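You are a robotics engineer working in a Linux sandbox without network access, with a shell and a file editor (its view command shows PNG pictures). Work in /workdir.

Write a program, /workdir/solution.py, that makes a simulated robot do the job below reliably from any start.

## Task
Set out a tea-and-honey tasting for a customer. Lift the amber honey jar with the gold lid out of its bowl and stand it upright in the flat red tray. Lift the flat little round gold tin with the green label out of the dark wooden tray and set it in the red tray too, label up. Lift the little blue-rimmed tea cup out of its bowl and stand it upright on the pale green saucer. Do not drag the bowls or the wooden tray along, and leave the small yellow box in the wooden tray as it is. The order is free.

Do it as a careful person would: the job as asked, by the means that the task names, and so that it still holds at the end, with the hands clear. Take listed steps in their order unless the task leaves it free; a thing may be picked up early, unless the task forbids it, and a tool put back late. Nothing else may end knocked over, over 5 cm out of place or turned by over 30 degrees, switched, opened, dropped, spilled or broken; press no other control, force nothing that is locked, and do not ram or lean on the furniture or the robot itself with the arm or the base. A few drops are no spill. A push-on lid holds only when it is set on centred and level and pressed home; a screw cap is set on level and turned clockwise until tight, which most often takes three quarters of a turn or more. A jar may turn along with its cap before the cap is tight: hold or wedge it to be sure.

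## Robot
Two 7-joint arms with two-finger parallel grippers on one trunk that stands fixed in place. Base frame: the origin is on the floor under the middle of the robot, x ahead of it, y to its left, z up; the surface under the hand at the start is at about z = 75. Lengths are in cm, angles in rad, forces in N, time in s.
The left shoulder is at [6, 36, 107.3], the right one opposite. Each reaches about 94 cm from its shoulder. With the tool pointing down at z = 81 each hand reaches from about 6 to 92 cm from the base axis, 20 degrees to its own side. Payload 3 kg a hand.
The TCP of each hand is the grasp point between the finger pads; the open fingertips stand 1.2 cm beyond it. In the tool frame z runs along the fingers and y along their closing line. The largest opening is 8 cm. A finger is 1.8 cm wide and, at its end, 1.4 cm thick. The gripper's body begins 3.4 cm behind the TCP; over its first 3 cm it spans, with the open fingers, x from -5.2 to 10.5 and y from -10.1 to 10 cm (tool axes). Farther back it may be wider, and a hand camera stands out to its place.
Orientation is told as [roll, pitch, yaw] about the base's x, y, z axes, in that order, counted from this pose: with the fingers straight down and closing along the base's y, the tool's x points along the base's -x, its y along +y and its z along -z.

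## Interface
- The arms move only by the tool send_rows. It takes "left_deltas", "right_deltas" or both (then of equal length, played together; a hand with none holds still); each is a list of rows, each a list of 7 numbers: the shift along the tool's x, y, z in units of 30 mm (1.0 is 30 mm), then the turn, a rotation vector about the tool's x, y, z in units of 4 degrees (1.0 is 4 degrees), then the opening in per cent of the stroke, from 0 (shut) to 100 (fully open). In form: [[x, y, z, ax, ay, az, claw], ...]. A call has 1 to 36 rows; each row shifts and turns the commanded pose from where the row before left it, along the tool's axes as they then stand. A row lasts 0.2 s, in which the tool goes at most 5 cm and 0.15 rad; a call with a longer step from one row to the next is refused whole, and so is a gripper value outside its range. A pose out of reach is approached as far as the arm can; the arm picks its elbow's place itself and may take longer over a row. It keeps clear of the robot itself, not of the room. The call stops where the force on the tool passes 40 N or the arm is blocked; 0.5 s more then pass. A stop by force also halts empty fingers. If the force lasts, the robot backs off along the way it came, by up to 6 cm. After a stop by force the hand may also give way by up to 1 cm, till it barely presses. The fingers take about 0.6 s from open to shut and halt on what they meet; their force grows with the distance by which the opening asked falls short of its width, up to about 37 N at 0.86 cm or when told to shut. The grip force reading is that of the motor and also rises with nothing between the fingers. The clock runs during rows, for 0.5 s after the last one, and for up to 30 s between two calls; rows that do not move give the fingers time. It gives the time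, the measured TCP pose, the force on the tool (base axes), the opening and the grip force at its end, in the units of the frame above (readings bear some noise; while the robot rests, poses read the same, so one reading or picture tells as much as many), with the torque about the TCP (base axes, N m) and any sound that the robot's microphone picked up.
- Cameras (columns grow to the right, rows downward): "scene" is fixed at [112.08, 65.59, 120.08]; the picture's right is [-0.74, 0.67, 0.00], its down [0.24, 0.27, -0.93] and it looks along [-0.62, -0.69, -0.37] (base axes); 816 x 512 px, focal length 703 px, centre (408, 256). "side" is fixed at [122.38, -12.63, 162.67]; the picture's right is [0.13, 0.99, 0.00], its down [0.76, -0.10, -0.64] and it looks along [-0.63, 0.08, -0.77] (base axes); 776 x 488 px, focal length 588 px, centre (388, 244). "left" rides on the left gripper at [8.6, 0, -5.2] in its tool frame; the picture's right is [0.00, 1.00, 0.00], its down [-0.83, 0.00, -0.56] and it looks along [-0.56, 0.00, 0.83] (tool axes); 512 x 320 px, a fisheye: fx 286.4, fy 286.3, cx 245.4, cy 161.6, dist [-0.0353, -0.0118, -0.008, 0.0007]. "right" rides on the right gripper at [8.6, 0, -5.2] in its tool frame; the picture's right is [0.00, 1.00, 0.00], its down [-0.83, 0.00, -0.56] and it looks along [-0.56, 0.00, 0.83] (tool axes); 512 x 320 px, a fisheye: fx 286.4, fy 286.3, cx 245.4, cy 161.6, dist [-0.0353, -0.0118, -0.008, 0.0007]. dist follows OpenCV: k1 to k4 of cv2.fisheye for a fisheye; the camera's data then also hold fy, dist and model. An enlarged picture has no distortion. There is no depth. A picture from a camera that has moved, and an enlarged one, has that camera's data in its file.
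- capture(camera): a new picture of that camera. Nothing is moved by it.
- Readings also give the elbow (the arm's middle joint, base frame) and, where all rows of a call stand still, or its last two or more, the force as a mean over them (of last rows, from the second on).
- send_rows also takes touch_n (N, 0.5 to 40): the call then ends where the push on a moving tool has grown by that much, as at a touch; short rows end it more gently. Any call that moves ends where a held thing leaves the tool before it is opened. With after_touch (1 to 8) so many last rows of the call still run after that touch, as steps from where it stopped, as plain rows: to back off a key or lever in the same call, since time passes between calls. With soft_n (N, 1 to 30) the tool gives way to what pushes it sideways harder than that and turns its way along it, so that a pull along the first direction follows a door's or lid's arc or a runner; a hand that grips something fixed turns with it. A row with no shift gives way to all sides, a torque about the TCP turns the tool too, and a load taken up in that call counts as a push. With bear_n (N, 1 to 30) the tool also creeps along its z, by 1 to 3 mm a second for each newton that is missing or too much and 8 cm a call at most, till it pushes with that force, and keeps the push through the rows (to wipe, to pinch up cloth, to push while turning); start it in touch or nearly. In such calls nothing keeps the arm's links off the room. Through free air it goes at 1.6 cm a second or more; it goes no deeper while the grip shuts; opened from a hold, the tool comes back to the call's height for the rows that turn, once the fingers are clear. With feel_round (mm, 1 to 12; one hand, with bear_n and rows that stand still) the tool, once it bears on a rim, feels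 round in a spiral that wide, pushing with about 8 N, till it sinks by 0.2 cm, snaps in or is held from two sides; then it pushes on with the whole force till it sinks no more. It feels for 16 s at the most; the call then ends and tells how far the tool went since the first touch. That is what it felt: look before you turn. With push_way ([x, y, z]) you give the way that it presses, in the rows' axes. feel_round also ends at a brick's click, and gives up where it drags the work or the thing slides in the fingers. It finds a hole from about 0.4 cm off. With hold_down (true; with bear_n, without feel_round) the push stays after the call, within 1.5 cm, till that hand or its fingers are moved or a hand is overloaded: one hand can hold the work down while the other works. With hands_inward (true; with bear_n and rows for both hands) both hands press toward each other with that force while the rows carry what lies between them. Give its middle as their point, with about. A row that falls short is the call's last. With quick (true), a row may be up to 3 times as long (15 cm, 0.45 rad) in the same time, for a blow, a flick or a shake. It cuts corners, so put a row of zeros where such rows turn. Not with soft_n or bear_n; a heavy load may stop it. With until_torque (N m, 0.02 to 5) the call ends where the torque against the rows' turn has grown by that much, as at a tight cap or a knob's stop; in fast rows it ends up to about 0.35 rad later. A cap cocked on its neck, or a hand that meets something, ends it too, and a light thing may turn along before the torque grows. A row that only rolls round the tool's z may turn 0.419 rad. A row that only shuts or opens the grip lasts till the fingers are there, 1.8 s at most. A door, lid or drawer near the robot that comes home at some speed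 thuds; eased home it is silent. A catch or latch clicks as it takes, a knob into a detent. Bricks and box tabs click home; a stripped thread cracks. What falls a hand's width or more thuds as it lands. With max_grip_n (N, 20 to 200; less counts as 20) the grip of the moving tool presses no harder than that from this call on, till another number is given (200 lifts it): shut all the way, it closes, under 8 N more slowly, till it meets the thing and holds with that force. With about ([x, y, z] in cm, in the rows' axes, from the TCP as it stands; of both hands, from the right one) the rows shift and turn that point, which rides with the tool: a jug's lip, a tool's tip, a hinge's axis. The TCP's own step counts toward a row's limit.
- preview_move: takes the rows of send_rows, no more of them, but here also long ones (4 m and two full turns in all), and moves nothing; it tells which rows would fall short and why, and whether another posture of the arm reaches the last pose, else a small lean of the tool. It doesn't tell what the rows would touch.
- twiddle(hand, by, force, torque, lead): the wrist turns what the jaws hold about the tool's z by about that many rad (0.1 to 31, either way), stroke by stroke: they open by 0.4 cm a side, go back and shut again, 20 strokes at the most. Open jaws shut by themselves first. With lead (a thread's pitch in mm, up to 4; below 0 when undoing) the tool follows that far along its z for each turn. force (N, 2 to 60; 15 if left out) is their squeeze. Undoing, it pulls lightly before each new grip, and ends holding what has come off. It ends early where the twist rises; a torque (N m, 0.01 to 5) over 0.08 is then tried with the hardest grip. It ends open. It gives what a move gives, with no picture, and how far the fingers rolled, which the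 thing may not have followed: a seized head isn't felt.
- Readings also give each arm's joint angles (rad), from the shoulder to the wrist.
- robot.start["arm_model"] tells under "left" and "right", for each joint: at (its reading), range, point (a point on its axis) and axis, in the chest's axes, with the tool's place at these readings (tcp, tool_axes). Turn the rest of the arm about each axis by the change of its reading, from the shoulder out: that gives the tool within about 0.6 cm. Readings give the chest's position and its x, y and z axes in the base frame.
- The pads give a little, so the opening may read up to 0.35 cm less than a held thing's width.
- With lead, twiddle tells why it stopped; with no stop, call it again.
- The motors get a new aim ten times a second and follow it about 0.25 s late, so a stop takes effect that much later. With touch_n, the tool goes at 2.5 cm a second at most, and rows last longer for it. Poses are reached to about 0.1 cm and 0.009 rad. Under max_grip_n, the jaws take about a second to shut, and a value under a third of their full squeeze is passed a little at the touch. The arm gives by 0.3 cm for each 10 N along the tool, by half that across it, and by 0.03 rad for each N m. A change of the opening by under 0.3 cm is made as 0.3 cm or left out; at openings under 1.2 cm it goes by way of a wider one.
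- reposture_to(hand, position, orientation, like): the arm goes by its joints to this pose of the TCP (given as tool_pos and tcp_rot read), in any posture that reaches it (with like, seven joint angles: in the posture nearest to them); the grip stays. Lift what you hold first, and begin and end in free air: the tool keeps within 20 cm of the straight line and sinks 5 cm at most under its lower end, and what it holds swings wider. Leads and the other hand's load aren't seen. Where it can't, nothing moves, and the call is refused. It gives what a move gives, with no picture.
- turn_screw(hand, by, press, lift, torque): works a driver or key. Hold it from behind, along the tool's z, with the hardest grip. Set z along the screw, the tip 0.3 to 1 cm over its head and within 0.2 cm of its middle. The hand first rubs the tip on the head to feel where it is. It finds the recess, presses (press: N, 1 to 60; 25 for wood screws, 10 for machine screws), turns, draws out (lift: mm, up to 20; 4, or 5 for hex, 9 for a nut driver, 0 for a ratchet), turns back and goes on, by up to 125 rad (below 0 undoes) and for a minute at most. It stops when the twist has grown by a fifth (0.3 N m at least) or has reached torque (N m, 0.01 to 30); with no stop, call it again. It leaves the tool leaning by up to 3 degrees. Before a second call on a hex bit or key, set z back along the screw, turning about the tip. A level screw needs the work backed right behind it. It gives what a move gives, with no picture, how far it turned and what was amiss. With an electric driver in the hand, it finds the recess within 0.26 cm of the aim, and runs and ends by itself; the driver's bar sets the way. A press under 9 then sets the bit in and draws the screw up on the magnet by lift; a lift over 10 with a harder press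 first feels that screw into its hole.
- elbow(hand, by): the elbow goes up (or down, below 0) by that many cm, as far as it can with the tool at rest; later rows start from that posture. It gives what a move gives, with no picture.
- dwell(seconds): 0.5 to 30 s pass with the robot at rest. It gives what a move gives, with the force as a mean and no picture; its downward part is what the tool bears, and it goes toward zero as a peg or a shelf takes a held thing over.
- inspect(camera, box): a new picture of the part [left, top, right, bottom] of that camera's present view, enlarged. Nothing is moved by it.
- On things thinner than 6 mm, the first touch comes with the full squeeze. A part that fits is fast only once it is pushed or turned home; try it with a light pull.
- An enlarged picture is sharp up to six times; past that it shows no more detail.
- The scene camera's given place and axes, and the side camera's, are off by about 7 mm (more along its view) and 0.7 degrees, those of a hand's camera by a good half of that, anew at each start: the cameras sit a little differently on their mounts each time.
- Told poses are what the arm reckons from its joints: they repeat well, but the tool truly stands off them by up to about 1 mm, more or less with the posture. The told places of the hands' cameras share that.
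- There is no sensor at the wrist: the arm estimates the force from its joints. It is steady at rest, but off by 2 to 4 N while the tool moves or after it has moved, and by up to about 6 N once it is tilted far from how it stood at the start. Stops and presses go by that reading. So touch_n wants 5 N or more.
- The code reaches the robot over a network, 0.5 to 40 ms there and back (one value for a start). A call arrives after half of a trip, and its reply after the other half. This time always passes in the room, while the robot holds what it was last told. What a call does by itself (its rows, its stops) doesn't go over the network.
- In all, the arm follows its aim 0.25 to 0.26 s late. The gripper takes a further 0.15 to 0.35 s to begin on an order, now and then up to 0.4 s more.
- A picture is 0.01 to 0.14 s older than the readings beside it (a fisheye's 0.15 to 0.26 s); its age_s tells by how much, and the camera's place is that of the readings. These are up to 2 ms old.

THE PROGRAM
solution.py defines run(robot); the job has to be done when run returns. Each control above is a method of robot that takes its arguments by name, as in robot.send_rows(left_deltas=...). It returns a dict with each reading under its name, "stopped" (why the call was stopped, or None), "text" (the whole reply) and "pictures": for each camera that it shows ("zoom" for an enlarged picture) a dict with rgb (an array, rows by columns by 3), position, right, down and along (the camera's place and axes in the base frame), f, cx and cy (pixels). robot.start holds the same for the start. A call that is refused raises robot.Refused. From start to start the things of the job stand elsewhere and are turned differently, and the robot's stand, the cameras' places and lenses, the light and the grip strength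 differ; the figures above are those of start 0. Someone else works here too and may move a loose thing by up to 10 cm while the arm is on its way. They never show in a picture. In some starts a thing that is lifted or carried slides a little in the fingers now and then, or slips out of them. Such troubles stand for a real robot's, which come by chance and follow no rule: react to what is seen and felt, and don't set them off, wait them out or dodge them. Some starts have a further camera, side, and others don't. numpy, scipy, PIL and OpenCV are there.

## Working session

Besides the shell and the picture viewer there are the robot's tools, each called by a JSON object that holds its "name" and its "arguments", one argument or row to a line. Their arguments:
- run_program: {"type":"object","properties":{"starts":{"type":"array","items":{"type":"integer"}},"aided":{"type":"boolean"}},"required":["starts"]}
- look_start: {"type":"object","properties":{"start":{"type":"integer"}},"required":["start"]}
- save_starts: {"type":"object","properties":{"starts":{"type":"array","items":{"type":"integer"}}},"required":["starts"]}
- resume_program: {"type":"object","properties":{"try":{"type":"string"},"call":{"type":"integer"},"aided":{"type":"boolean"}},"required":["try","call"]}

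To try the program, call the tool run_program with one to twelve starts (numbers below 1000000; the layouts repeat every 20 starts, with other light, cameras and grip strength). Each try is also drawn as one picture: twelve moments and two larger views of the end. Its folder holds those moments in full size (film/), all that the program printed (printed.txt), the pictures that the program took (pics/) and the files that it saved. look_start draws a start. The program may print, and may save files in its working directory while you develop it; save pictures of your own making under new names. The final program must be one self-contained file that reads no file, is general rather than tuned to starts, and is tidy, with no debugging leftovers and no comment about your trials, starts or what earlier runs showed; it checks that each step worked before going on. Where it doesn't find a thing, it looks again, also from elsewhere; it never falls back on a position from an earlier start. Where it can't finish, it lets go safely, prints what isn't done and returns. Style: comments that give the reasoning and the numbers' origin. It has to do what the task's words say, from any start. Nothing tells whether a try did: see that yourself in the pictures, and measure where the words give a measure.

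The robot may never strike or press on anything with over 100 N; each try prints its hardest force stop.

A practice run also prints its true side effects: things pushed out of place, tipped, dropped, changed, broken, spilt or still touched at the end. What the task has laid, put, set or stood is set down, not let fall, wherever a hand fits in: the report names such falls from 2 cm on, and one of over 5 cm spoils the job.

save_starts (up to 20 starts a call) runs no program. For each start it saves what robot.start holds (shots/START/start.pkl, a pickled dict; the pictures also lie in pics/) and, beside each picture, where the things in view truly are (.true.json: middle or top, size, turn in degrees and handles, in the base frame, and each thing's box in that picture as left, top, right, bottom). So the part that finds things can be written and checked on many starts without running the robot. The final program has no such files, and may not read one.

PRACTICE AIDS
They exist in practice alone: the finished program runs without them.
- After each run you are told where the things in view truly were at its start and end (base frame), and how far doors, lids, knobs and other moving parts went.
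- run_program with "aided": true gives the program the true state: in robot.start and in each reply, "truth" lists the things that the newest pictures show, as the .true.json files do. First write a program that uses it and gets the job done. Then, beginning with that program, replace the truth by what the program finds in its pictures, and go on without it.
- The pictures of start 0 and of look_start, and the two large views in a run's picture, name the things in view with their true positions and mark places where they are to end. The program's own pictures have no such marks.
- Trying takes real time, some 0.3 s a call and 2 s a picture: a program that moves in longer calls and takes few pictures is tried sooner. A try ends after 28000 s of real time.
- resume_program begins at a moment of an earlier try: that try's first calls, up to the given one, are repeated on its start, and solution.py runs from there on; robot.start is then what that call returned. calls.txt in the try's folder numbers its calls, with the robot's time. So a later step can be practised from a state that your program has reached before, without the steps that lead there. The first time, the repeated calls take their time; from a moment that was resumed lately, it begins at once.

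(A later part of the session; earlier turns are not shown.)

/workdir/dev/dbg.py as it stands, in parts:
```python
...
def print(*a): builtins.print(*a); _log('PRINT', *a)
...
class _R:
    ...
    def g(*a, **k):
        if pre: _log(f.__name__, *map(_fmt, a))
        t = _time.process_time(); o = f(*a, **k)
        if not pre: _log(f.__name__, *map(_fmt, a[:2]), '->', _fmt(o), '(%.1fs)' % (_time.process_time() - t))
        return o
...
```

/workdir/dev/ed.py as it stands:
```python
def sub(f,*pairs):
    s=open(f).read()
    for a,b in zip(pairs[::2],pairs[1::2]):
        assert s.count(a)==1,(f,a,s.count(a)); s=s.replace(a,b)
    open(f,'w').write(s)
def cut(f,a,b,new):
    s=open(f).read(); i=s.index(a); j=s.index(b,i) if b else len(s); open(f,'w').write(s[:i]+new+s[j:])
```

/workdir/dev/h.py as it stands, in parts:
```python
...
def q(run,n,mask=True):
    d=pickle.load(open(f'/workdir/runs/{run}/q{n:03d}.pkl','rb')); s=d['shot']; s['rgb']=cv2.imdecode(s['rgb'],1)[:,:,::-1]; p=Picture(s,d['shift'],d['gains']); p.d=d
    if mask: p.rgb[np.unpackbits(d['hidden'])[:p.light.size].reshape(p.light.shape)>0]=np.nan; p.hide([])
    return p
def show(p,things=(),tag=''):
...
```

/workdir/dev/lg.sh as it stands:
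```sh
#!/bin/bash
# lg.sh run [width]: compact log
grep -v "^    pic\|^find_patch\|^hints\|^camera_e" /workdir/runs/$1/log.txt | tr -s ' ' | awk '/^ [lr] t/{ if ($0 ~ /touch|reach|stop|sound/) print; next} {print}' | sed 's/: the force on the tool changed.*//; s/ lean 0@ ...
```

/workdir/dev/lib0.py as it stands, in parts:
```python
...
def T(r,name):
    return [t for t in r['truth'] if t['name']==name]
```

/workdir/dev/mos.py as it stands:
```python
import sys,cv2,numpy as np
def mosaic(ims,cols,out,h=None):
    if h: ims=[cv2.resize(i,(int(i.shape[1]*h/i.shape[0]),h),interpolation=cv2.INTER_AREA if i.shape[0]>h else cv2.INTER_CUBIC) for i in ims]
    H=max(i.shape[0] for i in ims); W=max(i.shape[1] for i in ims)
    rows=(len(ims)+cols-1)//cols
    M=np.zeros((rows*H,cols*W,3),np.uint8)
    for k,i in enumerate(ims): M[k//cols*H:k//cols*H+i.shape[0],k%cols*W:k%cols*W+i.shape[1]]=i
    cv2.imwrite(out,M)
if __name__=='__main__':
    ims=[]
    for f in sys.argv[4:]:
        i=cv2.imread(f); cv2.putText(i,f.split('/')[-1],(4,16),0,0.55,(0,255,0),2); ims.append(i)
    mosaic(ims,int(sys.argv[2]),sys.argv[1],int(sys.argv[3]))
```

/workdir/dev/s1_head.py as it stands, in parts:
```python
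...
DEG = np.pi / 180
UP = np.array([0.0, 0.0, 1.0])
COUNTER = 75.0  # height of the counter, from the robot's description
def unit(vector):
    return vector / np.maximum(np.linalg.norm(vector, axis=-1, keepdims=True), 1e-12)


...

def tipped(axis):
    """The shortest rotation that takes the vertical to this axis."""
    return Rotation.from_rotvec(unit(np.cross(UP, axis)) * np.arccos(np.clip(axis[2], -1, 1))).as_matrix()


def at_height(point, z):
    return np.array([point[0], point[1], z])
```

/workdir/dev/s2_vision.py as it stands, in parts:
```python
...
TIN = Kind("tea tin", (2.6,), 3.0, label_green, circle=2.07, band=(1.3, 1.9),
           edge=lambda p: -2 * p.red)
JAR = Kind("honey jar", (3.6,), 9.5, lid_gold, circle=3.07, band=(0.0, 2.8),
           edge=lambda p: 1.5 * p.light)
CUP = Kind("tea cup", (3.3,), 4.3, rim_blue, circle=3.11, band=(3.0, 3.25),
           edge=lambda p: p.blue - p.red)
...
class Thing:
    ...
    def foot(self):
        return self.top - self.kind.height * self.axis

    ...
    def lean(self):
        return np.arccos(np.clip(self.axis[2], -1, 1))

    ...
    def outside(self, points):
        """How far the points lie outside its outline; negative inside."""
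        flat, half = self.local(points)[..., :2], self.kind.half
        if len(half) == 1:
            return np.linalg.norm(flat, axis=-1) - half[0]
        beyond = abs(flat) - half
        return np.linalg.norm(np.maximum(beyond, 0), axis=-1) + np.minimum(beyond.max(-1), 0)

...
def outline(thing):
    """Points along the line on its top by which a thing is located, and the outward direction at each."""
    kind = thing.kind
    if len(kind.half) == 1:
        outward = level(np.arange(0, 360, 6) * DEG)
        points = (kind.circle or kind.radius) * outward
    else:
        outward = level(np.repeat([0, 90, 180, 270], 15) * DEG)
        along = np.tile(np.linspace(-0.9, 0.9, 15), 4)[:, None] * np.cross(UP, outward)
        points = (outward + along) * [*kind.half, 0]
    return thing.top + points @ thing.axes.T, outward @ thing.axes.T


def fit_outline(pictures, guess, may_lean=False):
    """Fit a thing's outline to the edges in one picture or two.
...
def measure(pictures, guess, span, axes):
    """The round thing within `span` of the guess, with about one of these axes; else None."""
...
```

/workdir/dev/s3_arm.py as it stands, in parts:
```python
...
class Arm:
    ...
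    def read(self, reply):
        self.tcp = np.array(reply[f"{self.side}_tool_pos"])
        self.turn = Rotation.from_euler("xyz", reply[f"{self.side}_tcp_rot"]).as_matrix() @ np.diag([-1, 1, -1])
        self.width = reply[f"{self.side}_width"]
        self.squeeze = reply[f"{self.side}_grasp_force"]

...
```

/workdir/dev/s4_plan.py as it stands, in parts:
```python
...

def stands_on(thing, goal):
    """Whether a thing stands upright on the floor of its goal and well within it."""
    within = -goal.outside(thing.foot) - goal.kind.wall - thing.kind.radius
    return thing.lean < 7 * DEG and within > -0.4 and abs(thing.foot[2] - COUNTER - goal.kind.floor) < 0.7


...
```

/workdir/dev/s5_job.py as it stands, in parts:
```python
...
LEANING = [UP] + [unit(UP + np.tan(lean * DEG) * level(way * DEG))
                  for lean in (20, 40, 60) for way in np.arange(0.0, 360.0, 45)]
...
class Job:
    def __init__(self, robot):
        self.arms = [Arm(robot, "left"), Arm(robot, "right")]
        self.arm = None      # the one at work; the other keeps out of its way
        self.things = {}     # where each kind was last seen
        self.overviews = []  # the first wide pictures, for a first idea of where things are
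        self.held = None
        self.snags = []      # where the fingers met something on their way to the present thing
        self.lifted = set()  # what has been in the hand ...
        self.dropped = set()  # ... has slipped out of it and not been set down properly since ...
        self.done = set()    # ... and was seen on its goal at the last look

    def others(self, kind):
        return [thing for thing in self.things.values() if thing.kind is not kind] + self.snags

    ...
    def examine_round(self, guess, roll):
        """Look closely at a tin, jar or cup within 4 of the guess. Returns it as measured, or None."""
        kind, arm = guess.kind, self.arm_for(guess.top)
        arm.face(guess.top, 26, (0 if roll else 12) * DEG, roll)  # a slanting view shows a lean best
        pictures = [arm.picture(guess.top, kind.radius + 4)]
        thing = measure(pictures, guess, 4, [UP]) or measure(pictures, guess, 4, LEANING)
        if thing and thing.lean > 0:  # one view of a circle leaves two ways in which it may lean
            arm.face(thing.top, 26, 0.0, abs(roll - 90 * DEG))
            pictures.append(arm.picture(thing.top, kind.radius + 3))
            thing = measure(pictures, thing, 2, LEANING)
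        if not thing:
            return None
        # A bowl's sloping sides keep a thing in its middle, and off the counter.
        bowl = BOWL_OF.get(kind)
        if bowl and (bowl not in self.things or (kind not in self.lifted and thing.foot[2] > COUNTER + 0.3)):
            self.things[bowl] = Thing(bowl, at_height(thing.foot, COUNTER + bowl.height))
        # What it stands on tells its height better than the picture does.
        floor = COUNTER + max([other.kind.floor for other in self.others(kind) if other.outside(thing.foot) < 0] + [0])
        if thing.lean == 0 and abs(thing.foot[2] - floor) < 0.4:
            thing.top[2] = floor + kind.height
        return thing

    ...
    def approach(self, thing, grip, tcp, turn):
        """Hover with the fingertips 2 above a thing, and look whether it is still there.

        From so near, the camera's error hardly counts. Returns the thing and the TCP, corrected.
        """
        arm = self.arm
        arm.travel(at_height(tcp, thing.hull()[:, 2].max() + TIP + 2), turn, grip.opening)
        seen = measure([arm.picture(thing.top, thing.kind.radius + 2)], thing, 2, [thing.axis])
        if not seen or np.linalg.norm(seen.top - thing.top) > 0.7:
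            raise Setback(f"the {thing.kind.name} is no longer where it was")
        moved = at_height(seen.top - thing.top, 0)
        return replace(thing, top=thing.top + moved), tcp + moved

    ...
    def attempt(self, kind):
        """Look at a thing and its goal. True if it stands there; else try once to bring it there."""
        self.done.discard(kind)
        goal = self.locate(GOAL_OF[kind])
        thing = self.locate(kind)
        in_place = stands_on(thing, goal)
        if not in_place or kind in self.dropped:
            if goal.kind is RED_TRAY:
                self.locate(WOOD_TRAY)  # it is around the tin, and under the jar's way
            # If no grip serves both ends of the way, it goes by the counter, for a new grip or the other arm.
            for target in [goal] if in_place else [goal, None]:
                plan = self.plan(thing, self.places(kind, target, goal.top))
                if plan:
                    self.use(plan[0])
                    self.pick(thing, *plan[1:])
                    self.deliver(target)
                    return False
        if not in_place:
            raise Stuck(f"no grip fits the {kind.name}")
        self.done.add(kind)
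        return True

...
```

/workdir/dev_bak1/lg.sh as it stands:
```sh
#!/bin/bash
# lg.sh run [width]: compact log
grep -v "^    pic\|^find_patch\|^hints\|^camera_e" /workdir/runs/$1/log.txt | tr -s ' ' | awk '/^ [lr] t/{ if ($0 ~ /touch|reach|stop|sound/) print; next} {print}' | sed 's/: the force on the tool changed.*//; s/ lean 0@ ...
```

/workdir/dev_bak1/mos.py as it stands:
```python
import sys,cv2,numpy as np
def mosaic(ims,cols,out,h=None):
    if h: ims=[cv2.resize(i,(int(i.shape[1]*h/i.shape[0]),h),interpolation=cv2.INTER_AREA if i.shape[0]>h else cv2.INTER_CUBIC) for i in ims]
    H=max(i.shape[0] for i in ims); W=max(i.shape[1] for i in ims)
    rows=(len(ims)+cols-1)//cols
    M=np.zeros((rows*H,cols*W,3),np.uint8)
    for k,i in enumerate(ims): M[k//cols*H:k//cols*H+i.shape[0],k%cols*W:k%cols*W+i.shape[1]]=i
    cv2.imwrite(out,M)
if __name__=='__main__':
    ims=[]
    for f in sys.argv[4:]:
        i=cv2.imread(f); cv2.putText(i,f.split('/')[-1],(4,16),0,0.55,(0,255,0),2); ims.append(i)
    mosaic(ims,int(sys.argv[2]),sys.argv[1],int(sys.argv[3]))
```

```bash
cd /workdir && f(){ bash dev/lg.sh $1 150 | uniq -c | sed 's/^ *1 //' | tail -n +10 | grep -v "^share\|^let_go\|red tray\|wooden tray"; }; f 014_start3 | head -62; echo; f 014_start4 | head -44; echo; f 014_start18 | head -16
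```

```text
examine -> <tea cup [ 76.05 -20.65 80. ]>
examine -> <honey jar [79.23 39.42 86.54]>
settle tea tin
examine -> <tea tin [75.08 22.4 78. ]>
plan -> [left G(25 d0.58 o7.0) [75.08 22.4 77.42] R(h-11 t25)]
approach -> [<tea tin [75.03 22.31 78. ]> [75.03 22.31 77.42]]
 l t 43.9 n 8 [75.07, 22.24, 77.39] F [0.2, -0.1, -0.7] w 7.0 g 0.0 q6 0.07 touch 
carry [79.28 -2.93 77.82] R(h-28 t25)
 l t 47.1 n 3 [75.07, 22.23, 81.59] F [0.9, -0.2, -1.4] w 4.06 g 0.1 q6 0.13 STOP 3 (left hand): the held thing left the tool; the commanded pose is n
PRINT Looking again, as the tea tin is not in the fingers.
examine -> <tea tin [75.09 22.33 78.4 ]>
plan -> [left G(25 d1.18 o7.0) [75.09 22.33 77.22] R(h-11 t25)]
approach -> [<tea tin [75.05 22.25 78.4 ]> [75.05 22.25 77.22]]
 l t 63.7 n 9 [75.02, 22.24, 77.2] F [0.5, 1.4, 0.4] w 7.0 g 0.0 q6 0.08 touch 
carry [79.27 -2.9 77.22] R(h-28 t25)
 l t 67.1 n 3 [75.09, 22.26, 81.07] F [-0.8, 0.1, 0.0] w 1.95 g 0.1 q6 0.13 STOP 3 (left hand): the held thing left the tool; the commanded pose is no
PRINT Looking again, as the tea tin is not in the fingers.
examine -> <tea tin [75.01 22.36 78.4 ]>
plan -> [left G(25 d1.18 o7.0) [75.01 22.36 77.22] R(h-11 t25)]
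approach -> [<tea tin [74.99 22.24 78.4 ]> [74.99 22.24 77.22]]
 l t 83.6 n 9 [75.02, 22.21, 77.29] F [0.5, 0.0, 1.0] w 7.0 g 0.0 q6 0.08 touch 
carry [79.25 -2.91 77.22] R(h-28 t25)
 T tin [74.9, 22.3, 80.7] tilt 0 z [79.2, 82.2] yaw -90.0
sag pic21 -> 0.15
 T tin [73.4, 13.4, 80.7] tilt 0 z [79.2, 82.2] yaw -97.0
sag pic22 -> 0.15
 T tin [75.0, 3.6, 78.9] tilt 0 z [77.4, 80.4] yaw -104.0
sag pic23 -> 0.15
 T tin [79.2, -2.8, 78.9] tilt 0 z [77.4, 80.4] yaw -106.0
sag pic24 -> 0.15
 l t 98.0 n 20 [79.2, -2.88, 77.29] F [0.0, -0.4, 0.1] w 5.05 g 22.0 q6 0.45 touch STOP 19 (left hand)
 T tin [79.2, -2.8, 76.9] tilt 0 z [75.4, 78.4] yaw -106.0
sag pic25 -> 0.15
release 
examine -> <tea tin [79.24 -2.71 78.4 ]>
settle honey jar
examine -> <honey jar [79.17 39.43 86.5 ]>
plan -> [left G(10 d2.54 o8.0) [79.17 39.43 83.96] R(h3 t10)]
approach -> [<honey jar [79.16 39.34 86.5 ]> [79.16 39.34 83.96]]
 l t 124.2 n 13 [79.18, 39.33, 83.89] F [2.6, 0.1, -0.2] w 7.95 g 0.1 q6 0.64 touch 
carry [79.25 5.34 82.36] R(h-23 t10)
 l t 127.5 n 4 [79.24, 39.44, 89.61] F [3.0, 0.5, -0.7] w 1.35 g 0.0 q6 0.73 STOP 4 (left hand): the held thing left the tool; the commanded pose is n
PRINT Looking again, as the honey jar is not in the fingers.
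examine -> <honey jar [79.14 39.42 86.52]>
plan -> [left G(10 d2.54 o8.0) [79.14 39.42 83.98] R(h3 t10)]
approach -> [<honey jar [79.09 39.34 86.52]> [79.09 39.34 83.98]]
 l t 145.8 n 12 [79.09, 39.35, 83.91] F [1.6, 0.4, 0.6] w 7.99 g 0.0 q6 0.65 touch 
carry [79.26 5.32 82.36] R(h-23 t10)
 T jar [78.9, 39.4, 87.4] tilt 0 z [82.6, 92.2] yaw -91.0
sag pic36 -> -0.05
 T jar [73.6, 30.5, 87.2] tilt 1 z [82.4, 92.0] yaw -98.0
sag pic37 -> -0.10
 T jar [73.5, 21.6, 84.4] tilt 0 z [79.7, 89.2] yaw -105.0
sag pic38 -> -0.05
 T jar [74.3, 12.8, 84.2] tilt 1 z [79.4, 89.0] yaw -116.0
sag pic39 -> 0.10
 T jar [79.2, 5.4, 82.5] tilt 0 z [77.7, 87.2] yaw -119.0
sag pic40 -> 0.10
 l t 164.3 n 24 [79.44, 5.27, 82.6] F [0.4, 0.2, -2.3] w 7.0 g 21.3 q6 0.84 touch STOP 21 (left hand)
 T jar [79.3, 5.4, 80.1] tilt 0 z [75.4, 84.9] yaw -120.0
sag pic41 -> 0.15
release 

examine -> <tea cup [ 71.11 -30.76 80. ]>
examine -> <honey jar [74.11 29.49 86.49]>
settle tea tin
examine -> <tea tin [69.98 12.53 78. ]>
plan -> [left G(30 d0.56 o7.0) [69.98 12.53 77.44] R(h-10 t30)]
approach -> [<tea tin [70.03 12.41 78. ]> [70.03 12.41 77.44]]
 l t 43.9 n 7 [69.96, 12.39, 77.46] F [2.4, 1.9, 2.6] w 7.01 g 0.0 q6 -0.12 touch 
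carry [ 74.26 -12.82 77.84] R(h-36 t30)
 l t 47.2 n 3 [69.9, 12.41, 81.7] F [0.3, 1.8, -1.5] w 4.06 g 0.2 q6 -0.06 STOP 3 (left hand): the held thing left the tool; the commanded pose is now
 T tin [69.8, 12.3, 76.9] tilt 0 z [75.4, 78.4] yaw -89.0
PRINT Looking again, as the tea tin is not in the fingers.
examine -> <tea tin [69.78 12.51 78.4 ]>
plan -> [left G(25 d1.18 o7.0) [69.78 12.51 77.22] R(h-10 t25)]
approach -> [<tea tin [69.84 12.38 78.4 ]> [69.84 12.38 77.22]]
 l t 64.2 n 9 [69.84, 12.37, 77.17] F [0.5, 2.1, 2.1] w 6.98 g 0.1 q6 0.02 touch 
carry [ 74.33 -12.81 77.22] R(h-36 t25)
 T tin [69.7, 12.4, 80.4] tilt 1 z [78.9, 82.0] yaw -89.0
sag pic17 -> 0.25
 T tin [68.4, 3.5, 80.7] tilt 1 z [79.1, 82.2] yaw -99.0
sag pic18 -> 0.25
 T tin [70.1, -6.3, 78.8] tilt 1 z [77.2, 80.3] yaw -109.0
sag pic19 -> 0.25
 T tin [74.3, -12.8, 78.7] tilt 1 z [77.2, 80.2] yaw -115.0
sag pic20 -> 0.20
 l t 78.1 n 19 [74.35, -12.86, 77.33] F [2.0, -0.4, 0.9] w 5.04 g 24.4 q6 0.47 touch STOP 16 (left hand)
 T tin [74.3, -12.9, 76.9] tilt 1 z [75.4, 78.4] yaw -115.0
sag pic21 -> 0.25
release 
examine -> <tea tin [ 74.32 -12.69 78.4 ]>
settle honey jar
examine -> <honey jar [74.11 29.5 86.48]>
plan -> [left G(10 d2.54 o8.0) [74.11 29.5 83.93] R(h-5 t10)]
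approach -> [<honey jar [74.08 29.42 86.48]> [74.08 29.42 83.93]]
 l t 104.2 n 12 [74.09, 29.36, 83.86] F [2.8, 0.9, 1.7] w 7.94 g 0.0 q6 0.50 touch 
carry [74.23 -4.58 82.36] R(h-31 t10)
 l t 107.9 n 4 [74.06, 29.39, 89.68] F [0.8, 1.9, 1.0] w 3.0 g 0.1 q6 0.61 STOP 4 (left hand): the held thing left the tool; the commanded pose is now
 T jar [74.2, 29.9, 81.6] tilt 15 z [75.7, 87.4] yaw -75.0
PRINT Looking again, as the honey jar is not in the fingers.
examine -> <honey jar [74.78 30.82 86.7 ]>
plan -> [left G(10 d2.54 o8.0) [74.78 30.82 84.16] R(h-4 t10)]
PRINT Looking again, as the honey jar is no longer where it was.
examine -> <honey jar [74.84 30.91 86.87]>
examine -> None
plan -> [left G(10 d2.54 o8.0) [74.84 30.91 84.33] R(h-4 t10)]

examine -> <tea cup [ 76.1 -25.67 80. ]>
examine -> <honey jar [79.21 34.65 86.61]>
settle tea tin
examine -> <tea tin [75.08 17.63 78. ]>
plan -> [left G(25 d0.58 o7.0) [75.08 17.63 77.42] R(h-25 t25)]
approach -> [<tea tin [75.1 17.46 78. ]> [75.1 17.46 77.42]]
 l t 45.6 n 7 [75.04, 17.5, 77.47] F [0.5, 0.0, 0.1] w 7.05 g 0.1 q6 0.09 touch 
carry [79.31 -7.76 77.82] R(h-31 t25)
 T tin [75.0, 17.3, 81.0] tilt 0 z [79.5, 82.5] yaw -90.0
sag pic13 -> -0.45
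 T tin [73.5, 8.5, 81.2] tilt 0 z [79.7, 82.7] yaw -94.0
sag pic14 -> -0.45
 T tin [75.0, -1.3, 79.3] tilt 0 z [77.8, 80.8] yaw -97.0
sag pic15 -> -0.40
 T tin [79.3, -7.9, 79.3] tilt 0 z [77.8, 80.8] yaw -96.0
sag pic16 -> -0.40
```

```bash
cd /workdir/dev && grep -n "pic [0-9]* zoom\|examine_round.*jar\|no longer" ../runs/014_start4/log.txt | sed 's/examine_round *<[^>]*>//' | sed -n '16,44p' | cut -c1-100 | tr -s ' ' | tr '\n' ';'
```

```text
188: pic 31 zoom;189:PRINT Looking again, as the honey jar is no longer where it was.;200: pic 33 zoom;201: -> <honey jar [74.84 30.91 86.87] lean 0@0 yaw 0> (0.3s);226: pic 38 zoom;227:PRINT Looking again, as the honey jar is no longer where it was.;238: pic 40 zoom;239: -> <honey jar [74.85 30.92 86.88] lean 0@0 yaw 0> (0.3s);250: pic 42 zoom;251:PRINT Looking again, as the honey jar is no longer where it was.;262: pic 44 zoom;263: -> <honey jar [74.84 30.9 86.83] lean 0@0 yaw 0> (0.3s);288: pic 49 zoom;289:PRINT Looking again, as the honey jar is no longer where it was.;300: pic 51 zoom;301: -> <honey jar [74.84 30.95 86.86] lean 0@0 yaw 0> (0.2s);312: pic 53 zoom;313:PRINT Looking again, as the honey jar is no longer where it was.;324: pic 55 zoom;325: -> <honey jar [74.88 30.91 86.88] lean 0@0 yaw 0> (0.3s);336: pic 57 zoom;337:PRINT Looking again, as the honey jar is no longer where it was.;348: pic 59 zoom;349: -> <honey jar [74.86 30.93 86.89] lean 0@0 yaw 0> (0.3s);360: pic 61 zoom;361:PRINT Looking again, as the honey jar is no longer where it was.;378: pic 63 zoom;383: pic 64 zoom;423: pic 72 zoom;
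```

```bash
cd /workdir/dev && cat > t5.py <<'E'
from h import *
np.set_printoptions(precision=2,suppress=True,linewidth=200)
ims=[]; g=Thing(JAR,np.array([74.8,30.9,86.7]))
for n in (29,31,33,38):
    p=q('014_start4',n); t=measure([p],g,3,[UP]); t2=measure([p],g,3,LEANING)
    f,s=fit_outline([p],g,True)
    print(n,t and (t.top,t.lean/DEG),t2 and (t2.top,t2.lean/DEG,t2.axis),f.top,f.lean/DEG,f.axis,s, unit(p.place-g.top))
    ims+=[show(p,[t2],tag=n)]
ims+=[show(q('014_start4',n),tag=n) for n in (25,27,30,28)]
mosaic(ims[:6],3,'v1.png',420)
E
python t5.py
```

```text
29 (array([74.79, 30.83, 86.69]), np.float64(0.0)) (array([74.47, 31.18, 86.14]), np.float64(13.975821975867436), array([0.05, 0.24, 0.97])) [74.79 30.82 86.69] 0.0 [0. 0. 1.] 0.7380952380952381 [ 0.37 -0.1   0.93]
31 None (array([74.55, 31.1 , 86.07]), np.float64(14.342624377606777), array([0.06, 0.24, 0.97])) [73.81 30.67 85.54] 0.0 [0. 0. 1.] 0.575 [ 0.6  -0.06  0.8 ]
33 (array([74.84, 30.92, 86.87]), np.float64(0.0)) (array([74.49, 31.19, 86.22]), np.float64(13.527596967657018), array([0.05, 0.23, 0.97])) [74.85 30.91 86.9 ] 0.0 [0. 0. 1.] 0.7380952380952381 [ 0.37 -0.03  0.93]
38 None (array([74.57, 31.08, 86.09]), np.float64(14.166584130441905), array([0.06, 0.24, 0.97])) [73.95 30.66 85.63] 0.0 [0. 0. 1.] 0.4878048780487805 [ 0.59 -0.04  0.81]
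```

View /workdir/dev/v1.png

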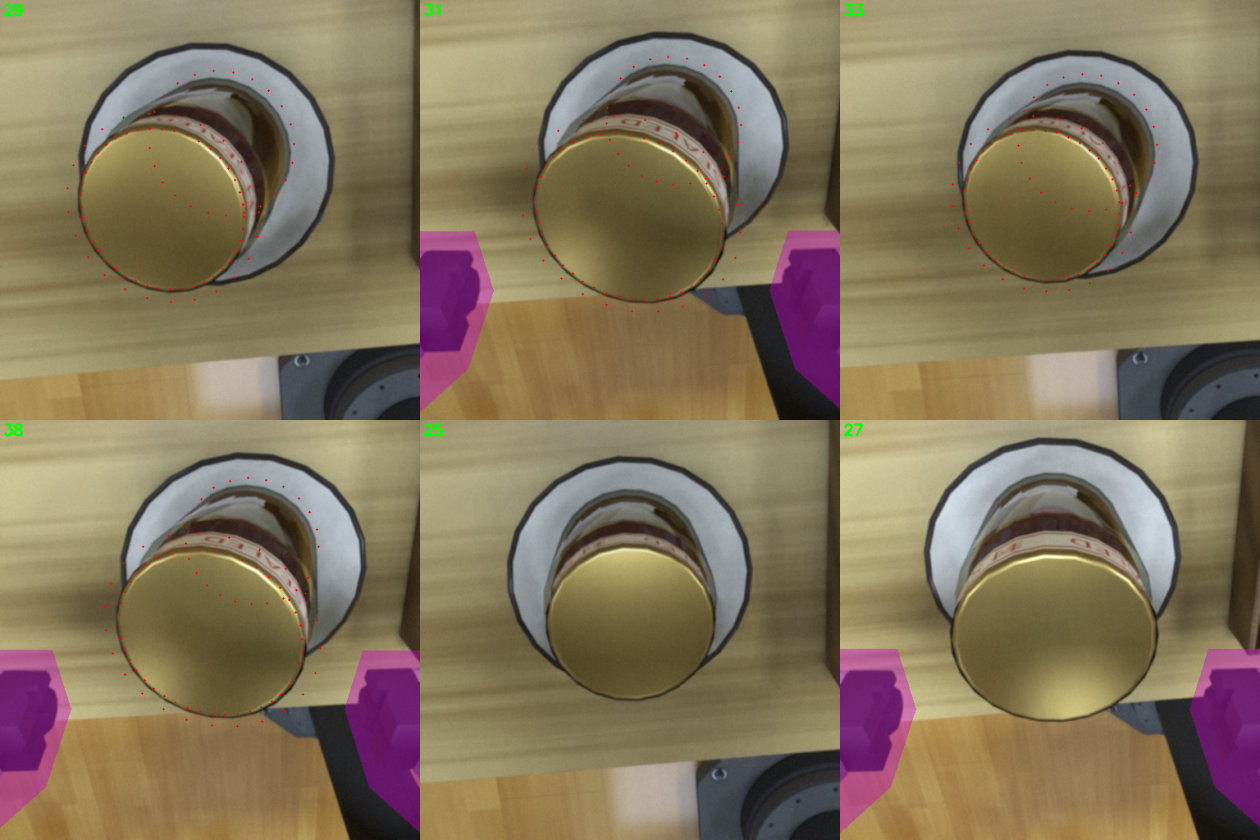

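```bash
cd /workdir/dev && python - <<'E'
from ed import *
sub('s1_head.py','''    return Rotation.from_rotvec(unit(np.cross(UP, axis)) * np.arccos(np.clip(axis[2], -1, 1))).as_matrix()
''','''    return Rotation.from_rotvec(unit(np.cross(UP, axis)) * lean_of(axis)).as_matrix()
''','''def tipped(axis):''','''def lean_of(axis):
    return np.arctan2(np.hypot(axis[0], axis[1]), axis[2])


def tipped(axis):''')
sub('s2_vision.py','''        return np.arccos(np.clip(self.axis[2], -1, 1))''','''        return lean_of(self.axis)''','circle=3.07','circle=3.08')
sub('s4_plan.py','''def stands_on(''','''def seated(thing, things):
    """The thing set exactly on what it stands on, which tells its height better than a picture does."""
    floor = COUNTER + max([0] + [other.kind.floor for other in things if other.outside(thing.foot) < 0])
    if thing.lean > 0 or abs(thing.foot[2] - floor) > 0.4:
        return thing
    return replace(thing, top=at_height(thing.top, floor + thing.kind.height))


def stands_on(''')
f='s5_job.py'
cut(f,'        # What it stands on tells','        return thing\n\n    def guesses','')
sub(f,'''and under the jar's way
''','''and under the jar's way
            thing = seated(thing, self.others(kind))
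''','''        thing = measure(pictures, guess, 4, [UP]) or measure(pictures, guess, 4, LEANING)
''','''        thing = measure(pictures, guess, 4, LEANING)
''','''        if not seen or np.linalg.norm(seen.top - thing.top) > 0.7:
''','''        if not seen and np.linalg.norm(thing.top - self.missed_at) < 0.5:
            return thing, tcp  # it has since been seen here again, so it is this view that is at fault
        if not seen or np.linalg.norm(seen.top - thing.top) > 0.8:
            self.missed_at = thing.top
''','''        self.lifted = set() ''','''        self.missed_at = 0 * UP  # where a thing last failed to show from just above
        self.lifted = set() ''')
E
cat > t8.py <<'E'
from h import *
import re
# replay every examine_round of the given runs on its (first) zoom picture, against the logged truth
np.set_printoptions(precision=2,suppress=True,linewidth=200)
K={k.name:k for k in (TIN,JAR,CUP)}; S={TIN:'tin',JAR:'jar',CUP:'cup'}
for r in sys.argv[1:]:
    L=open(f'../runs/{r}/log.txt').read().split('\n'); T={}; out=[]; cnt={}
    for i,l in enumerate(L):
        m=re.match(r' +T (\w+) \[(.*?)\] tilt (\d+) z \[(.*?)\]',l)
        if m: T[m[1]]=np.array(eval(m[2])),int(m[3])
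        m=re.match(r'examine_round  <([a-z ]+) \[([^\]]+)\]',l)
        if not m: continue
        k=K[m[1]]; g=Thing(k,np.array(m[2].split(),float)); n=int(L[i-1].split()[1]); c,tl=T[S[k]]
        key=(k,tuple(c)); cnt[key]=cnt.get(key,0)+1
        if cnt[key]>2: continue
        p=q(r,n); o=[]
        for ax in ([UP],LEANING):
            t=measure([p],g,4,ax); o.append('None' if t is None else '%.2f/%.0f'%(np.linalg.norm((t.top+t.foot)/2-c),t.lean/DEG))
        out.append('%s%d(%d) %s'%(S[k],n,tl,o[0] if o[0]==o[1] else ' '.join(o)))
    print(r,' | '.join(out))
E
python t8.py 014_start3 014_start4 014_start18 010_start0 2>&1 | tail; ./mk.sh
```

```text
014_start3 cup7(0) 0.07/0 | jar8(0) 0.26/0 0.25/0 | tin10(0) 0.16/0 | tin14(0) 0.10/0 | tin27(0) 0.14/0 | jar29(0) 0.20/0 0.22/0 | jar43(0) 0.26/0 | cup45(0) 0.07/0 | cup53(0) 0.06/0 | tin55(0) 0.18/0 | jar57(0) 0.11/0 | cup59(0) 0.09/0
014_start4 cup7(0) 0.13/0 | jar8(0) 0.22/0 | tin10(0) 0.31/0 | tin14(0) 0.27/0 | tin23(1) 0.29/0 | jar25(0) 0.22/0 | jar29(15) 0.78/14 0.21/14 | jar33(15) 0.22/14 0.20/14 | cup63(0) 0.13/0 | cup72(0) 0.17/0 | tin74(1) 0.12/0 | cup108(0) 0.14/0
014_start18 cup7(0) 0.27/0 | jar8(0) 0.36/0 | tin10(0) 0.36/0 | tin19(0) 0.23/0 | jar21(0) 0.32/0 | jar31(0) 0.34/0 | cup43(0) 0.27/0 | cup52(0) 0.31/0 | tin54(0) 0.12/0 | jar56(0) 0.19/0 0.20/0 | cup58(0) 0.31/0
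010_start0 
1215 ../solution.py
```

{"name": "run_program", "arguments": {
  "starts": [4,5,21,23,24,25,32,1],
  "aided": true
}}

```text
start 4: the program ran to its end; ended at 274 s after 190 calls; force stops 0; side effects: none; picture: runs/015_start4/film.png
truly, at the start (base frame, cm): honey jar middle [74.0, 29.3, 81.6], turned -90.0 degrees; void card tray bed top [74.0, -10.0, 75.4], turned -90.0 degrees; sample tea tin middle [70.0, 12.3, 76.9], turned -90.0 degrees; tea cup middle [71.0, -30.7, 77.8], turned -90.0 degrees; saucer middle [69.4, -67.7, 75.6], turned -7.0 degrees; tea sample box middle [77.3, 12.3, 77.6], turned -90.0 degrees; tea bowl middle [71.0, -30.7, 77.9], turned -90.0 degrees; tin tray middle [74.0, 12.3, 76.5], turned -90.0 degrees; void card tray middle [74.0, -10.0, 75.6], turned -90.0 degrees; tea bowl middle [74.0, 29.3, 77.9], turned -90.0 degrees
truly, at the end (base frame, cm): honey jar middle [74.1, -4.6, 80.1], turned -117.0 degrees; void card tray bed top [74.0, -10.0, 75.4], turned -90.0 degrees; sample tea tin middle [74.1, -13.0, 76.9], turned -114.0 degrees; tea cup middle [69.6, -67.8, 78.3], turned -122.0 degrees; saucer middle [69.4, -67.7, 75.6], turned -7.0 degrees; tea sample box middle [77.3, 12.3, 77.6], turned -90.0 degrees; tea bowl middle [71.0, -30.7, 77.9], turned -90.0 degrees; tea bowl middle [73.9, 29.0, 77.9], turned -90.0 degrees; tin tray middle [74.0, 12.3, 76.5], turned -90.0 degrees; void card tray middle [74.0, -10.0, 75.6], turned -90.0 degrees; tea box sleeve middle [92.0, 30.0, 75.1], turned -92.0 degrees
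truly, parts that move: open gift box front flap turns from 0 (shut) to 170 (open) degrees: 100 at the start, 100 to 100 on the way, 100 at the end; open gift box rear flap turns from 0 (shut) to 170 (open) degrees: 100 at the start, 100 to 100 on the way, 100 at the end; air conditioner remote minus key slides from 0 (shut) to 2 (open) mm: -0 at the start, -0 to -0 on the way, -0 at the end; air conditioner remote plus key slides from 0 (shut) to 2 (open) mm: -0 at the start, -0 to -0 on the way, -0 at the end; air conditioner remote power key slides from 0 (shut) to 2 (open) mm: -0 at the start, -0 to -0 on the way, -0 at the end; tea scale tare key slides from 0 (shut) to 2 (open) mm: -0 at the start, -0 to -0 on the way, -0 at the end
Looking again, as the honey jar is not in the fingers.
Looking again, as the honey jar is not in the fingers.

start 5: the program ran to its end; ended at 193 s after 147 calls; force stops 0; side effects: none; picture: runs/015_start5/film.png
truly, at the start (base frame, cm): honey jar middle [74.0, 34.4, 81.6], turned -90.0 degrees; void card tray bed top [74.0, -5.0, 75.4], turned -90.0 degrees; sample tea tin middle [70.0, 17.3, 76.9], turned -90.0 degrees; tea cup middle [71.0, -25.6, 77.8], turned -90.0 degrees; saucer middle [66.9, -58.4, 75.6], turned -119.0 degrees; tea sample box middle [77.3, 17.3, 77.6], turned -90.0 degrees; tin tray middle [74.0, 17.3, 76.5], turned -90.0 degrees; open gift box front flap middle [96.2, 12.0, 91.2], turned to 100.0 degrees (shut 0.0, open 170.0); tea bowl middle [74.0, 34.4, 77.9], turned -90.0 degrees; tea bowl middle [71.0, -25.6, 77.9], turned -90.0 degrees; void card tray middle [74.0, -5.0, 75.6], turned -90.0 degrees
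truly, at the end (base frame, cm): honey jar middle [74.2, 0.4, 80.1], turned -112.0 degrees; void card tray bed top [74.0, -5.0, 75.4], turned -90.0 degrees; sample tea tin middle [74.6, -8.1, 76.9], turned -112.0 degrees; tea cup middle [67.0, -58.3, 78.3], turned -121.0 degrees; saucer middle [66.9, -58.4, 75.6], turned -119.0 degrees; tea sample box middle [77.3, 17.4, 77.6], turned -90.0 degrees; tea bowl middle [74.0, 34.4, 77.9], turned -90.0 degrees; tea bowl middle [71.0, -25.6, 77.9], turned -90.0 degrees; tin tray middle [74.0, 17.4, 76.5], turned -90.0 degrees; tea box sleeve middle [92.0, 35.0, 75.1], turned -92.0 degrees; void card tray middle [74.0, -5.0, 75.6], turned -90.0 degrees
truly, parts that move: open gift box front flap turns from 0 (shut) to 170 (open) degrees: 100 at the start, 100 to 100 on the way, 100 at the end; open gift box rear flap turns from 0 (shut) to 170 (open) degrees: 100 at the start, 100 to 100 on the way, 100 at the end; air conditioner remote minus key slides from 0 (shut) to 2 (open) mm: -0 at the start, -0 to -0 on the way, -0 at the end; air conditioner remote plus key slides from 0 (shut) to 2 (open) mm: -0 at the start, -0 to -0 on the way, -0 at the end; air conditioner remote power key slides from 0 (shut) to 2 (open) mm: -0 at the start, -0 to -0 on the way, -0 at the end; tea scale tare key slides from 0 (shut) to 2 (open) mm: -0 at the start, -0 to -0 on the way, -0 at the end

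start 21: the program ran to its end; ended at 230 s after 174 calls; force stops 0; side effects: none; picture: runs/015_start21/film.png
truly, at the start (base frame, cm): honey jar middle [74.0, 39.4, 81.6], turned -90.0 degrees; void card tray bed top [74.0, 0.0, 75.4], turned -90.0 degrees; sample tea tin middle [70.0, 22.3, 76.9], turned -90.0 degrees; tea cup middle [71.0, -20.6, 77.8], turned -90.0 degrees; saucer middle [70.6, -54.7, 75.6], turned -80.0 degrees; tea sample box middle [77.3, 22.3, 77.6], turned -90.0 degrees; tea bowl middle [71.0, -20.6, 77.9], turned -90.0 degrees; tin tray middle [74.0, 22.3, 76.5], turned -90.0 degrees; tea bowl middle [74.0, 39.4, 77.9], turned -90.0 degrees; open gift box front flap middle [96.2, 17.0, 91.2], turned to 100.0 degrees (shut 0.0, open 170.0); void card tray middle [74.0, 0.0, 75.6], turned -90.0 degrees; weighing bowl middle [95.0, -36.0, 77.6], turned -90.0 degrees; tea box sleeve middle [92.0, 40.0, 75.1], turned -92.0 degrees
truly, at the end (base frame, cm): honey jar middle [74.1, 5.2, 80.1], turned -117.0 degrees; void card tray bed top [74.0, 0.0, 75.4], turned -90.0 degrees; sample tea tin middle [74.0, -3.1, 76.9], turned -108.0 degrees; tea cup middle [71.0, -20.6, 77.8], turned -90.0 degrees; saucer middle [70.6, -54.7, 75.6], turned -80.0 degrees; tea sample box middle [77.3, 22.3, 77.6], turned -90.0 degrees; tea bowl middle [74.0, 39.4, 77.9], turned -90.0 degrees; tea bowl middle [71.0, -20.6, 77.9], turned -90.0 degrees; tin tray middle [74.0, 22.3, 76.5], turned -90.0 degrees; tea box sleeve middle [92.0, 40.0, 75.1], turned -92.0 degrees; open gift box front flap middle [96.2, 17.0, 91.2], turned to 100.0 degrees (shut 0.0, open 170.0)
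truly, parts that move: open gift box front flap turns from 0 (shut) to 170 (open) degrees: 100 at the start, 100 to 100 on the way, 100 at the end; open gift box rear flap turns from 0 (shut) to 170 (open) degrees: 100 at the start, 100 to 100 on the way, 100 at the end; air conditioner remote minus key slides from 0 (shut) to 2 (open) mm: -0 at the start, -0 to -0 on the way, -0 at the end; tea scale tare key slides from 0 (shut) to 2 (open) mm: -0 at the start, -0 to -0 on the way, -0 at the end
Leaving the tea cup for now, as no grip fits the tea cup.
Leaving the tea cup for now, as no grip fits the tea cup.
Leaving the tea cup for now, as no grip fits the tea cup.
Not done: the tea cup does not stand on the saucer.

start 23: the program ran to its end; ended at 240 s after 178 calls; force stops 0; side effects: none; picture: runs/015_start23/film.png
truly, at the start (base frame, cm): honey jar middle [79.0, 39.3, 81.6], turned -90.0 degrees; void card tray bed top [79.0, 0.0, 75.4], turned -90.0 degrees; sample tea tin middle [75.0, 22.3, 76.9], turned -90.0 degrees; tea cup middle [76.0, -20.7, 77.8], turned -90.0 degrees; saucer middle [87.9, -37.4, 75.6], turned -3.0 degrees; tea sample box middle [82.3, 22.3, 77.6], turned -90.0 degrees; tea bowl middle [79.0, 39.3, 77.9], turned -90.0 degrees; tea bowl middle [76.0, -20.7, 77.9], turned -90.0 degrees; tin tray middle [79.0, 22.3, 76.5], turned -90.0 degrees; void card tray middle [79.0, 0.0, 75.6], turned -90.0 degrees; open gift box front flap middle [101.2, 17.0, 91.2], turned to 100.0 degrees (shut 0.0, open 170.0)
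truly, at the end (base frame, cm): honey jar middle [79.1, 5.0, 80.1], turned -116.0 degrees; void card tray bed top [79.0, 0.0, 75.4], turned -90.0 degrees; sample tea tin middle [79.0, -3.0, 76.9], turned -117.0 degrees; tea cup middle [87.9, -37.0, 78.3], turned -110.0 degrees; saucer middle [87.9, -37.4, 75.6], turned -3.0 degrees; tea sample box middle [82.3, 22.3, 77.6], turned -90.0 degrees; tea bowl middle [79.0, 39.3, 77.9], turned -90.0 degrees; tea bowl middle [76.0, -20.7, 77.9], turned -90.0 degrees; tin tray middle [79.0, 22.3, 76.5], turned -90.0 degrees
truly, parts that move: open gift box front flap turns from 0 (shut) to 170 (open) degrees: 100 at the start, 100 to 100 on the way, 100 at the end; air conditioner remote minus key slides from 0 (shut) to 2 (open) mm: -0 at the start, -0 to -0 on the way, -0 at the end; open gift box rear flap turns from 0 (shut) to 170 (open) degrees: 100 at the start, 100 to 100 on the way, 100 at the end; tea scale tare key slides from 0 (shut) to 2 (open) mm: -0 at the start, -0 to -0 on the way, -0 at the end; air conditioner remote plus key slides from 0 (shut) to 2 (open) mm: -0 at the start, -0 to -0 on the way, -0 at the end; air conditioner remote power key slides from 0 (shut) to 2 (open) mm: -0 at the start, -0 to -0 on the way, -0 at the end

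start 24: the program ran to its end; ended at 197 s after 147 calls; force stops 0; side effects: none; picture: runs/015_start24/film.png
truly, at the start (base frame, cm): honey jar middle [74.0, 29.3, 81.6], turned -90.0 degrees; void card tray bed top [74.0, -10.0, 75.4], turned -90.0 degrees; sample tea tin middle [70.0, 12.3, 76.9], turned -90.0 degrees; tea cup middle [71.0, -30.7, 77.8], turned -90.0 degrees; saucer middle [69.4, -67.7, 75.6], turned -7.0 degrees; tea sample box middle [77.3, 12.3, 77.6], turned -90.0 degrees; tin tray middle [74.0, 12.3, 76.5], turned -90.0 degrees; tea bowl middle [74.0, 29.3, 77.9], turned -90.0 degrees; tea bowl middle [71.0, -30.7, 77.9], turned -90.0 degrees; open gift box front flap middle [96.2, 7.0, 91.2], turned to 100.0 degrees (shut 0.0, open 170.0); void card tray middle [74.0, -10.0, 75.6], turned -90.0 degrees; tea box sleeve middle [92.0, 30.0, 75.1], turned -92.0 degrees
truly, at the end (base frame, cm): honey jar middle [73.9, -4.6, 80.1], turned -115.0 degrees; void card tray bed top [74.0, -10.0, 75.4], turned -90.0 degrees; sample tea tin middle [73.8, -12.8, 76.9], turned -106.0 degrees; tea cup middle [69.5, -67.5, 78.3], turned -123.0 degrees; saucer middle [69.4, -67.7, 75.6], turned -7.0 degrees; tea sample box middle [77.3, 12.3, 77.6], turned -90.0 degrees; tea bowl middle [71.0, -30.7, 77.9], turned -90.0 degrees; tea bowl middle [74.0, 29.4, 77.9], turned -90.0 degrees; tin tray middle [74.0, 12.3, 76.5], turned -90.0 degrees; void card tray middle [74.0, -10.0, 75.6], turned -90.0 degrees; tea box sleeve middle [92.0, 30.0, 75.1], turned -92.0 degrees
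truly, parts that move: open gift box front flap turns from 0 (shut) to 170 (open) degrees: 100 at the start, 100 to 100 on the way, 100 at the end; open gift box rear flap turns from 0 (shut) to 170 (open) degrees: 100 at the start, 100 to 100 on the way, 100 at the end; air conditioner remote minus key slides from 0 (shut) to 2 (open) mm: -0 at the start, -0 to -0 on the way, -0 at the end; air conditioner remote plus key slides from 0 (shut) to 2 (open) mm: -0 at the start, -0 to -0 on the way, -0 at the end; air conditioner remote power key slides from 0 (shut) to 2 (open) mm: -0 at the start, -0 to -0 on the way, -0 at the end; tea scale tare key slides from 0 (shut) to 2 (open) mm: -0 at the start, -0 to -0 on the way, -0 at the end

start 25: the program ran to its end; ended at 197 s after 147 calls; force stops 0; side effects: none; picture: runs/015_start25/film.png
truly, at the start (base frame, cm): honey jar middle [74.0, 34.3, 81.6], turned -90.0 degrees; void card tray bed top [74.0, -5.0, 75.4], turned -90.0 degrees; sample tea tin middle [70.0, 17.3, 76.9], turned -90.0 degrees; tea cup middle [71.0, -25.7, 77.8], turned -90.0 degrees; saucer middle [66.9, -58.4, 75.6], turned -119.0 degrees; tea sample box middle [77.3, 17.3, 77.6], turned -90.0 degrees; tin tray middle [74.0, 17.3, 76.5], turned -90.0 degrees; tea bowl middle [74.0, 34.3, 77.9], turned -90.0 degrees; tea bowl middle [71.0, -25.7, 77.9], turned -90.0 degrees; open gift box front flap middle [96.2, 12.0, 91.2], turned to 100.0 degrees (shut 0.0, open 170.0); void card tray middle [74.0, -5.0, 75.6], turned -90.0 degrees; tea box sleeve middle [92.0, 35.0, 75.1], turned -92.0 degrees
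truly, at the end (base frame, cm): honey jar middle [74.1, 0.6, 80.1], turned -116.0 degrees; void card tray bed top [74.0, -5.0, 75.4], turned -90.0 degrees; sample tea tin middle [74.1, -7.9, 76.9], turned -107.0 degrees; tea cup middle [67.0, -58.3, 78.3], turned -121.0 degrees; saucer middle [66.9, -58.4, 75.6], turned -119.0 degrees; tea sample box middle [77.3, 17.3, 77.6], turned -90.0 degrees; tea bowl middle [74.0, 34.4, 77.9], turned -90.0 degrees; tea bowl middle [71.0, -25.7, 77.9], turned -90.0 degrees; tin tray middle [74.0, 17.3, 76.5], turned -90.0 degrees; tea box sleeve middle [92.0, 35.0, 75.1], turned -92.0 degrees; void card tray middle [74.0, -5.0, 75.6], turned -90.0 degrees
truly, parts that move: open gift box front flap turns from 0 (shut) to 170 (open) degrees: 100 at the start, 100 to 100 on the way, 100 at the end; open gift box rear flap turns from 0 (shut) to 170 (open) degrees: 100 at the start, 100 to 100 on the way, 100 at the end; air conditioner remote minus key slides from 0 (shut) to 2 (open) mm: -0 at the start, -0 to -0 on the way, -0 at the end; air conditioner remote plus key slides from 0 (shut) to 2 (open) mm: -0 at the start, -0 to -0 on the way, -0 at the end; air conditioner remote power key slides from 0 (shut) to 2 (open) mm: -0 at the start, -0 to -0 on the way, -0 at the end; tea scale tare key slides from 0 (shut) to 2 (open) mm: -0 at the start, -0 to -0 on the way, -0 at the end

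start 32: the program ran to its end; ended at 200 s after 147 calls; force stops 0; side effects: none; picture: runs/015_start32/film.png
truly, at the start (base frame, cm): honey jar middle [74.0, 34.4, 81.6], turned -90.0 degrees; void card tray bed top [74.0, -5.0, 75.4], turned -90.0 degrees; sample tea tin middle [70.0, 17.3, 76.9], turned -90.0 degrees; tea cup middle [71.0, -25.6, 77.8], turned -90.0 degrees; saucer middle [71.4, -60.3, 75.6], turned -74.0 degrees; tea sample box middle [77.3, 17.3, 77.6], turned -90.0 degrees; tin tray middle [74.0, 17.3, 76.5], turned -90.0 degrees; tea bowl middle [74.0, 34.4, 77.9], turned -90.0 degrees; tea bowl middle [71.0, -25.6, 77.9], turned -90.0 degrees; open gift box front flap middle [96.2, 12.0, 91.2], turned to 100.0 degrees (shut 0.0, open 170.0); void card tray middle [74.0, -5.0, 75.6], turned -90.0 degrees
truly, at the end (base frame, cm): honey jar middle [74.1, 0.4, 80.1], turned -117.0 degrees; void card tray bed top [74.0, -5.0, 75.4], turned -90.0 degrees; sample tea tin middle [74.1, -7.8, 76.9], turned -107.0 degrees; tea cup middle [71.5, -60.3, 78.3], turned -122.0 degrees; saucer middle [71.4, -60.3, 75.6], turned -74.0 degrees; tea sample box middle [77.3, 17.3, 77.6], turned -90.0 degrees; tea bowl middle [74.0, 34.4, 77.9], turned -90.0 degrees; tea bowl middle [71.0, -25.6, 77.9], turned -90.0 degrees; tin tray middle [74.0, 17.3, 76.5], turned -90.0 degrees; tea box sleeve middle [92.0, 35.0, 75.1], turned -92.0 degrees; void card tray middle [74.0, -5.0, 75.6], turned -90.0 degrees
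truly, parts that move: open gift box front flap turns from 0 (shut) to 170 (open) degrees: 100 at the start, 100 to 100 on the way, 100 at the end; open gift box rear flap turns from 0 (shut) to 170 (open) degrees: 100 at the start, 100 to 100 on the way, 100 at the end; air conditioner remote minus key slides from 0 (shut) to 2 (open) mm: -0 at the start, -0 to -0 on the way, -0 at the end; air conditioner remote plus key slides from 0 (shut) to 2 (open) mm: -0 at the start, -0 to -0 on the way, -0 at the end; air conditioner remote power key slides from 0 (shut) to 2 (open) mm: -0 at the start, -0 to -0 on the way, -0 at the end; tea scale tare key slides from 0 (shut) to 2 (open) mm: -0 at the start, -0 to -0 on the way, -0 at the end

start 1: the program ran to its end; ended at 226 s after 174 calls; force stops 0; side effects: none; picture: runs/015_start1/film.png
truly, at the start (base frame, cm): honey jar middle [74.0, 39.3, 81.6], turned -90.0 degrees; void card tray bed top [74.0, 0.0, 75.4], turned -90.0 degrees; sample tea tin middle [70.0, 22.3, 76.9], turned -90.0 degrees; tea cup middle [71.0, -20.7, 77.8], turned -90.0 degrees; saucer middle [70.6, -54.7, 75.6], turned -80.0 degrees; tea sample box middle [77.3, 22.3, 77.6], turned -90.0 degrees; tea bowl middle [71.0, -20.7, 77.9], turned -90.0 degrees; tin tray middle [74.0, 22.3, 76.5], turned -90.0 degrees; void card tray middle [74.0, 0.0, 75.6], turned -90.0 degrees; weighing bowl middle [95.0, -36.0, 77.6], turned -90.0 degrees
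truly, at the end (base frame, cm): honey jar middle [74.2, 5.3, 80.1], turned -117.0 degrees; void card tray bed top [74.0, 0.0, 75.4], turned -90.0 degrees; sample tea tin middle [74.2, -3.0, 76.9], turned -108.0 degrees; tea cup middle [71.0, -20.7, 77.8], turned -90.0 degrees; saucer middle [70.6, -54.7, 75.6], turned -80.0 degrees; tea sample box middle [77.3, 22.3, 77.6], turned -90.0 degrees; tea bowl middle [74.0, 39.3, 77.9], turned -90.0 degrees; tea bowl middle [71.0, -20.7, 77.9], turned -90.0 degrees; tin tray middle [74.0, 22.3, 76.5], turned -90.0 degrees; tea box sleeve middle [92.0, 40.0, 75.1], turned -92.0 degrees; open gift box front flap middle [96.2, 17.0, 91.2], turned to 100.0 degrees (shut 0.0, open 170.0)
truly, parts that move: open gift box front flap turns from 0 (shut) to 170 (open) degrees: 100 at the start, 100 to 100 on the way, 100 at the end; open gift box rear flap turns from 0 (shut) to 170 (open) degrees: 100 at the start, 100 to 100 on the way, 100 at the end; air conditioner remote minus key slides from 0 (shut) to 2 (open) mm: -0 at the start, -0 to -0 on the way, -0 at the end; tea scale tare key slides from 0 (shut) to 2 (open) mm: -0 at the start, -0 to -0 on the way, -0 at the end
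Leaving the tea cup for now, as no grip fits the tea cup.
Leaving the tea cup for now, as no grip fits the tea cup.
Leaving the tea cup for now, as no grip fits the tea cup.
Not done: the tea cup does not stand on the saucer.
```

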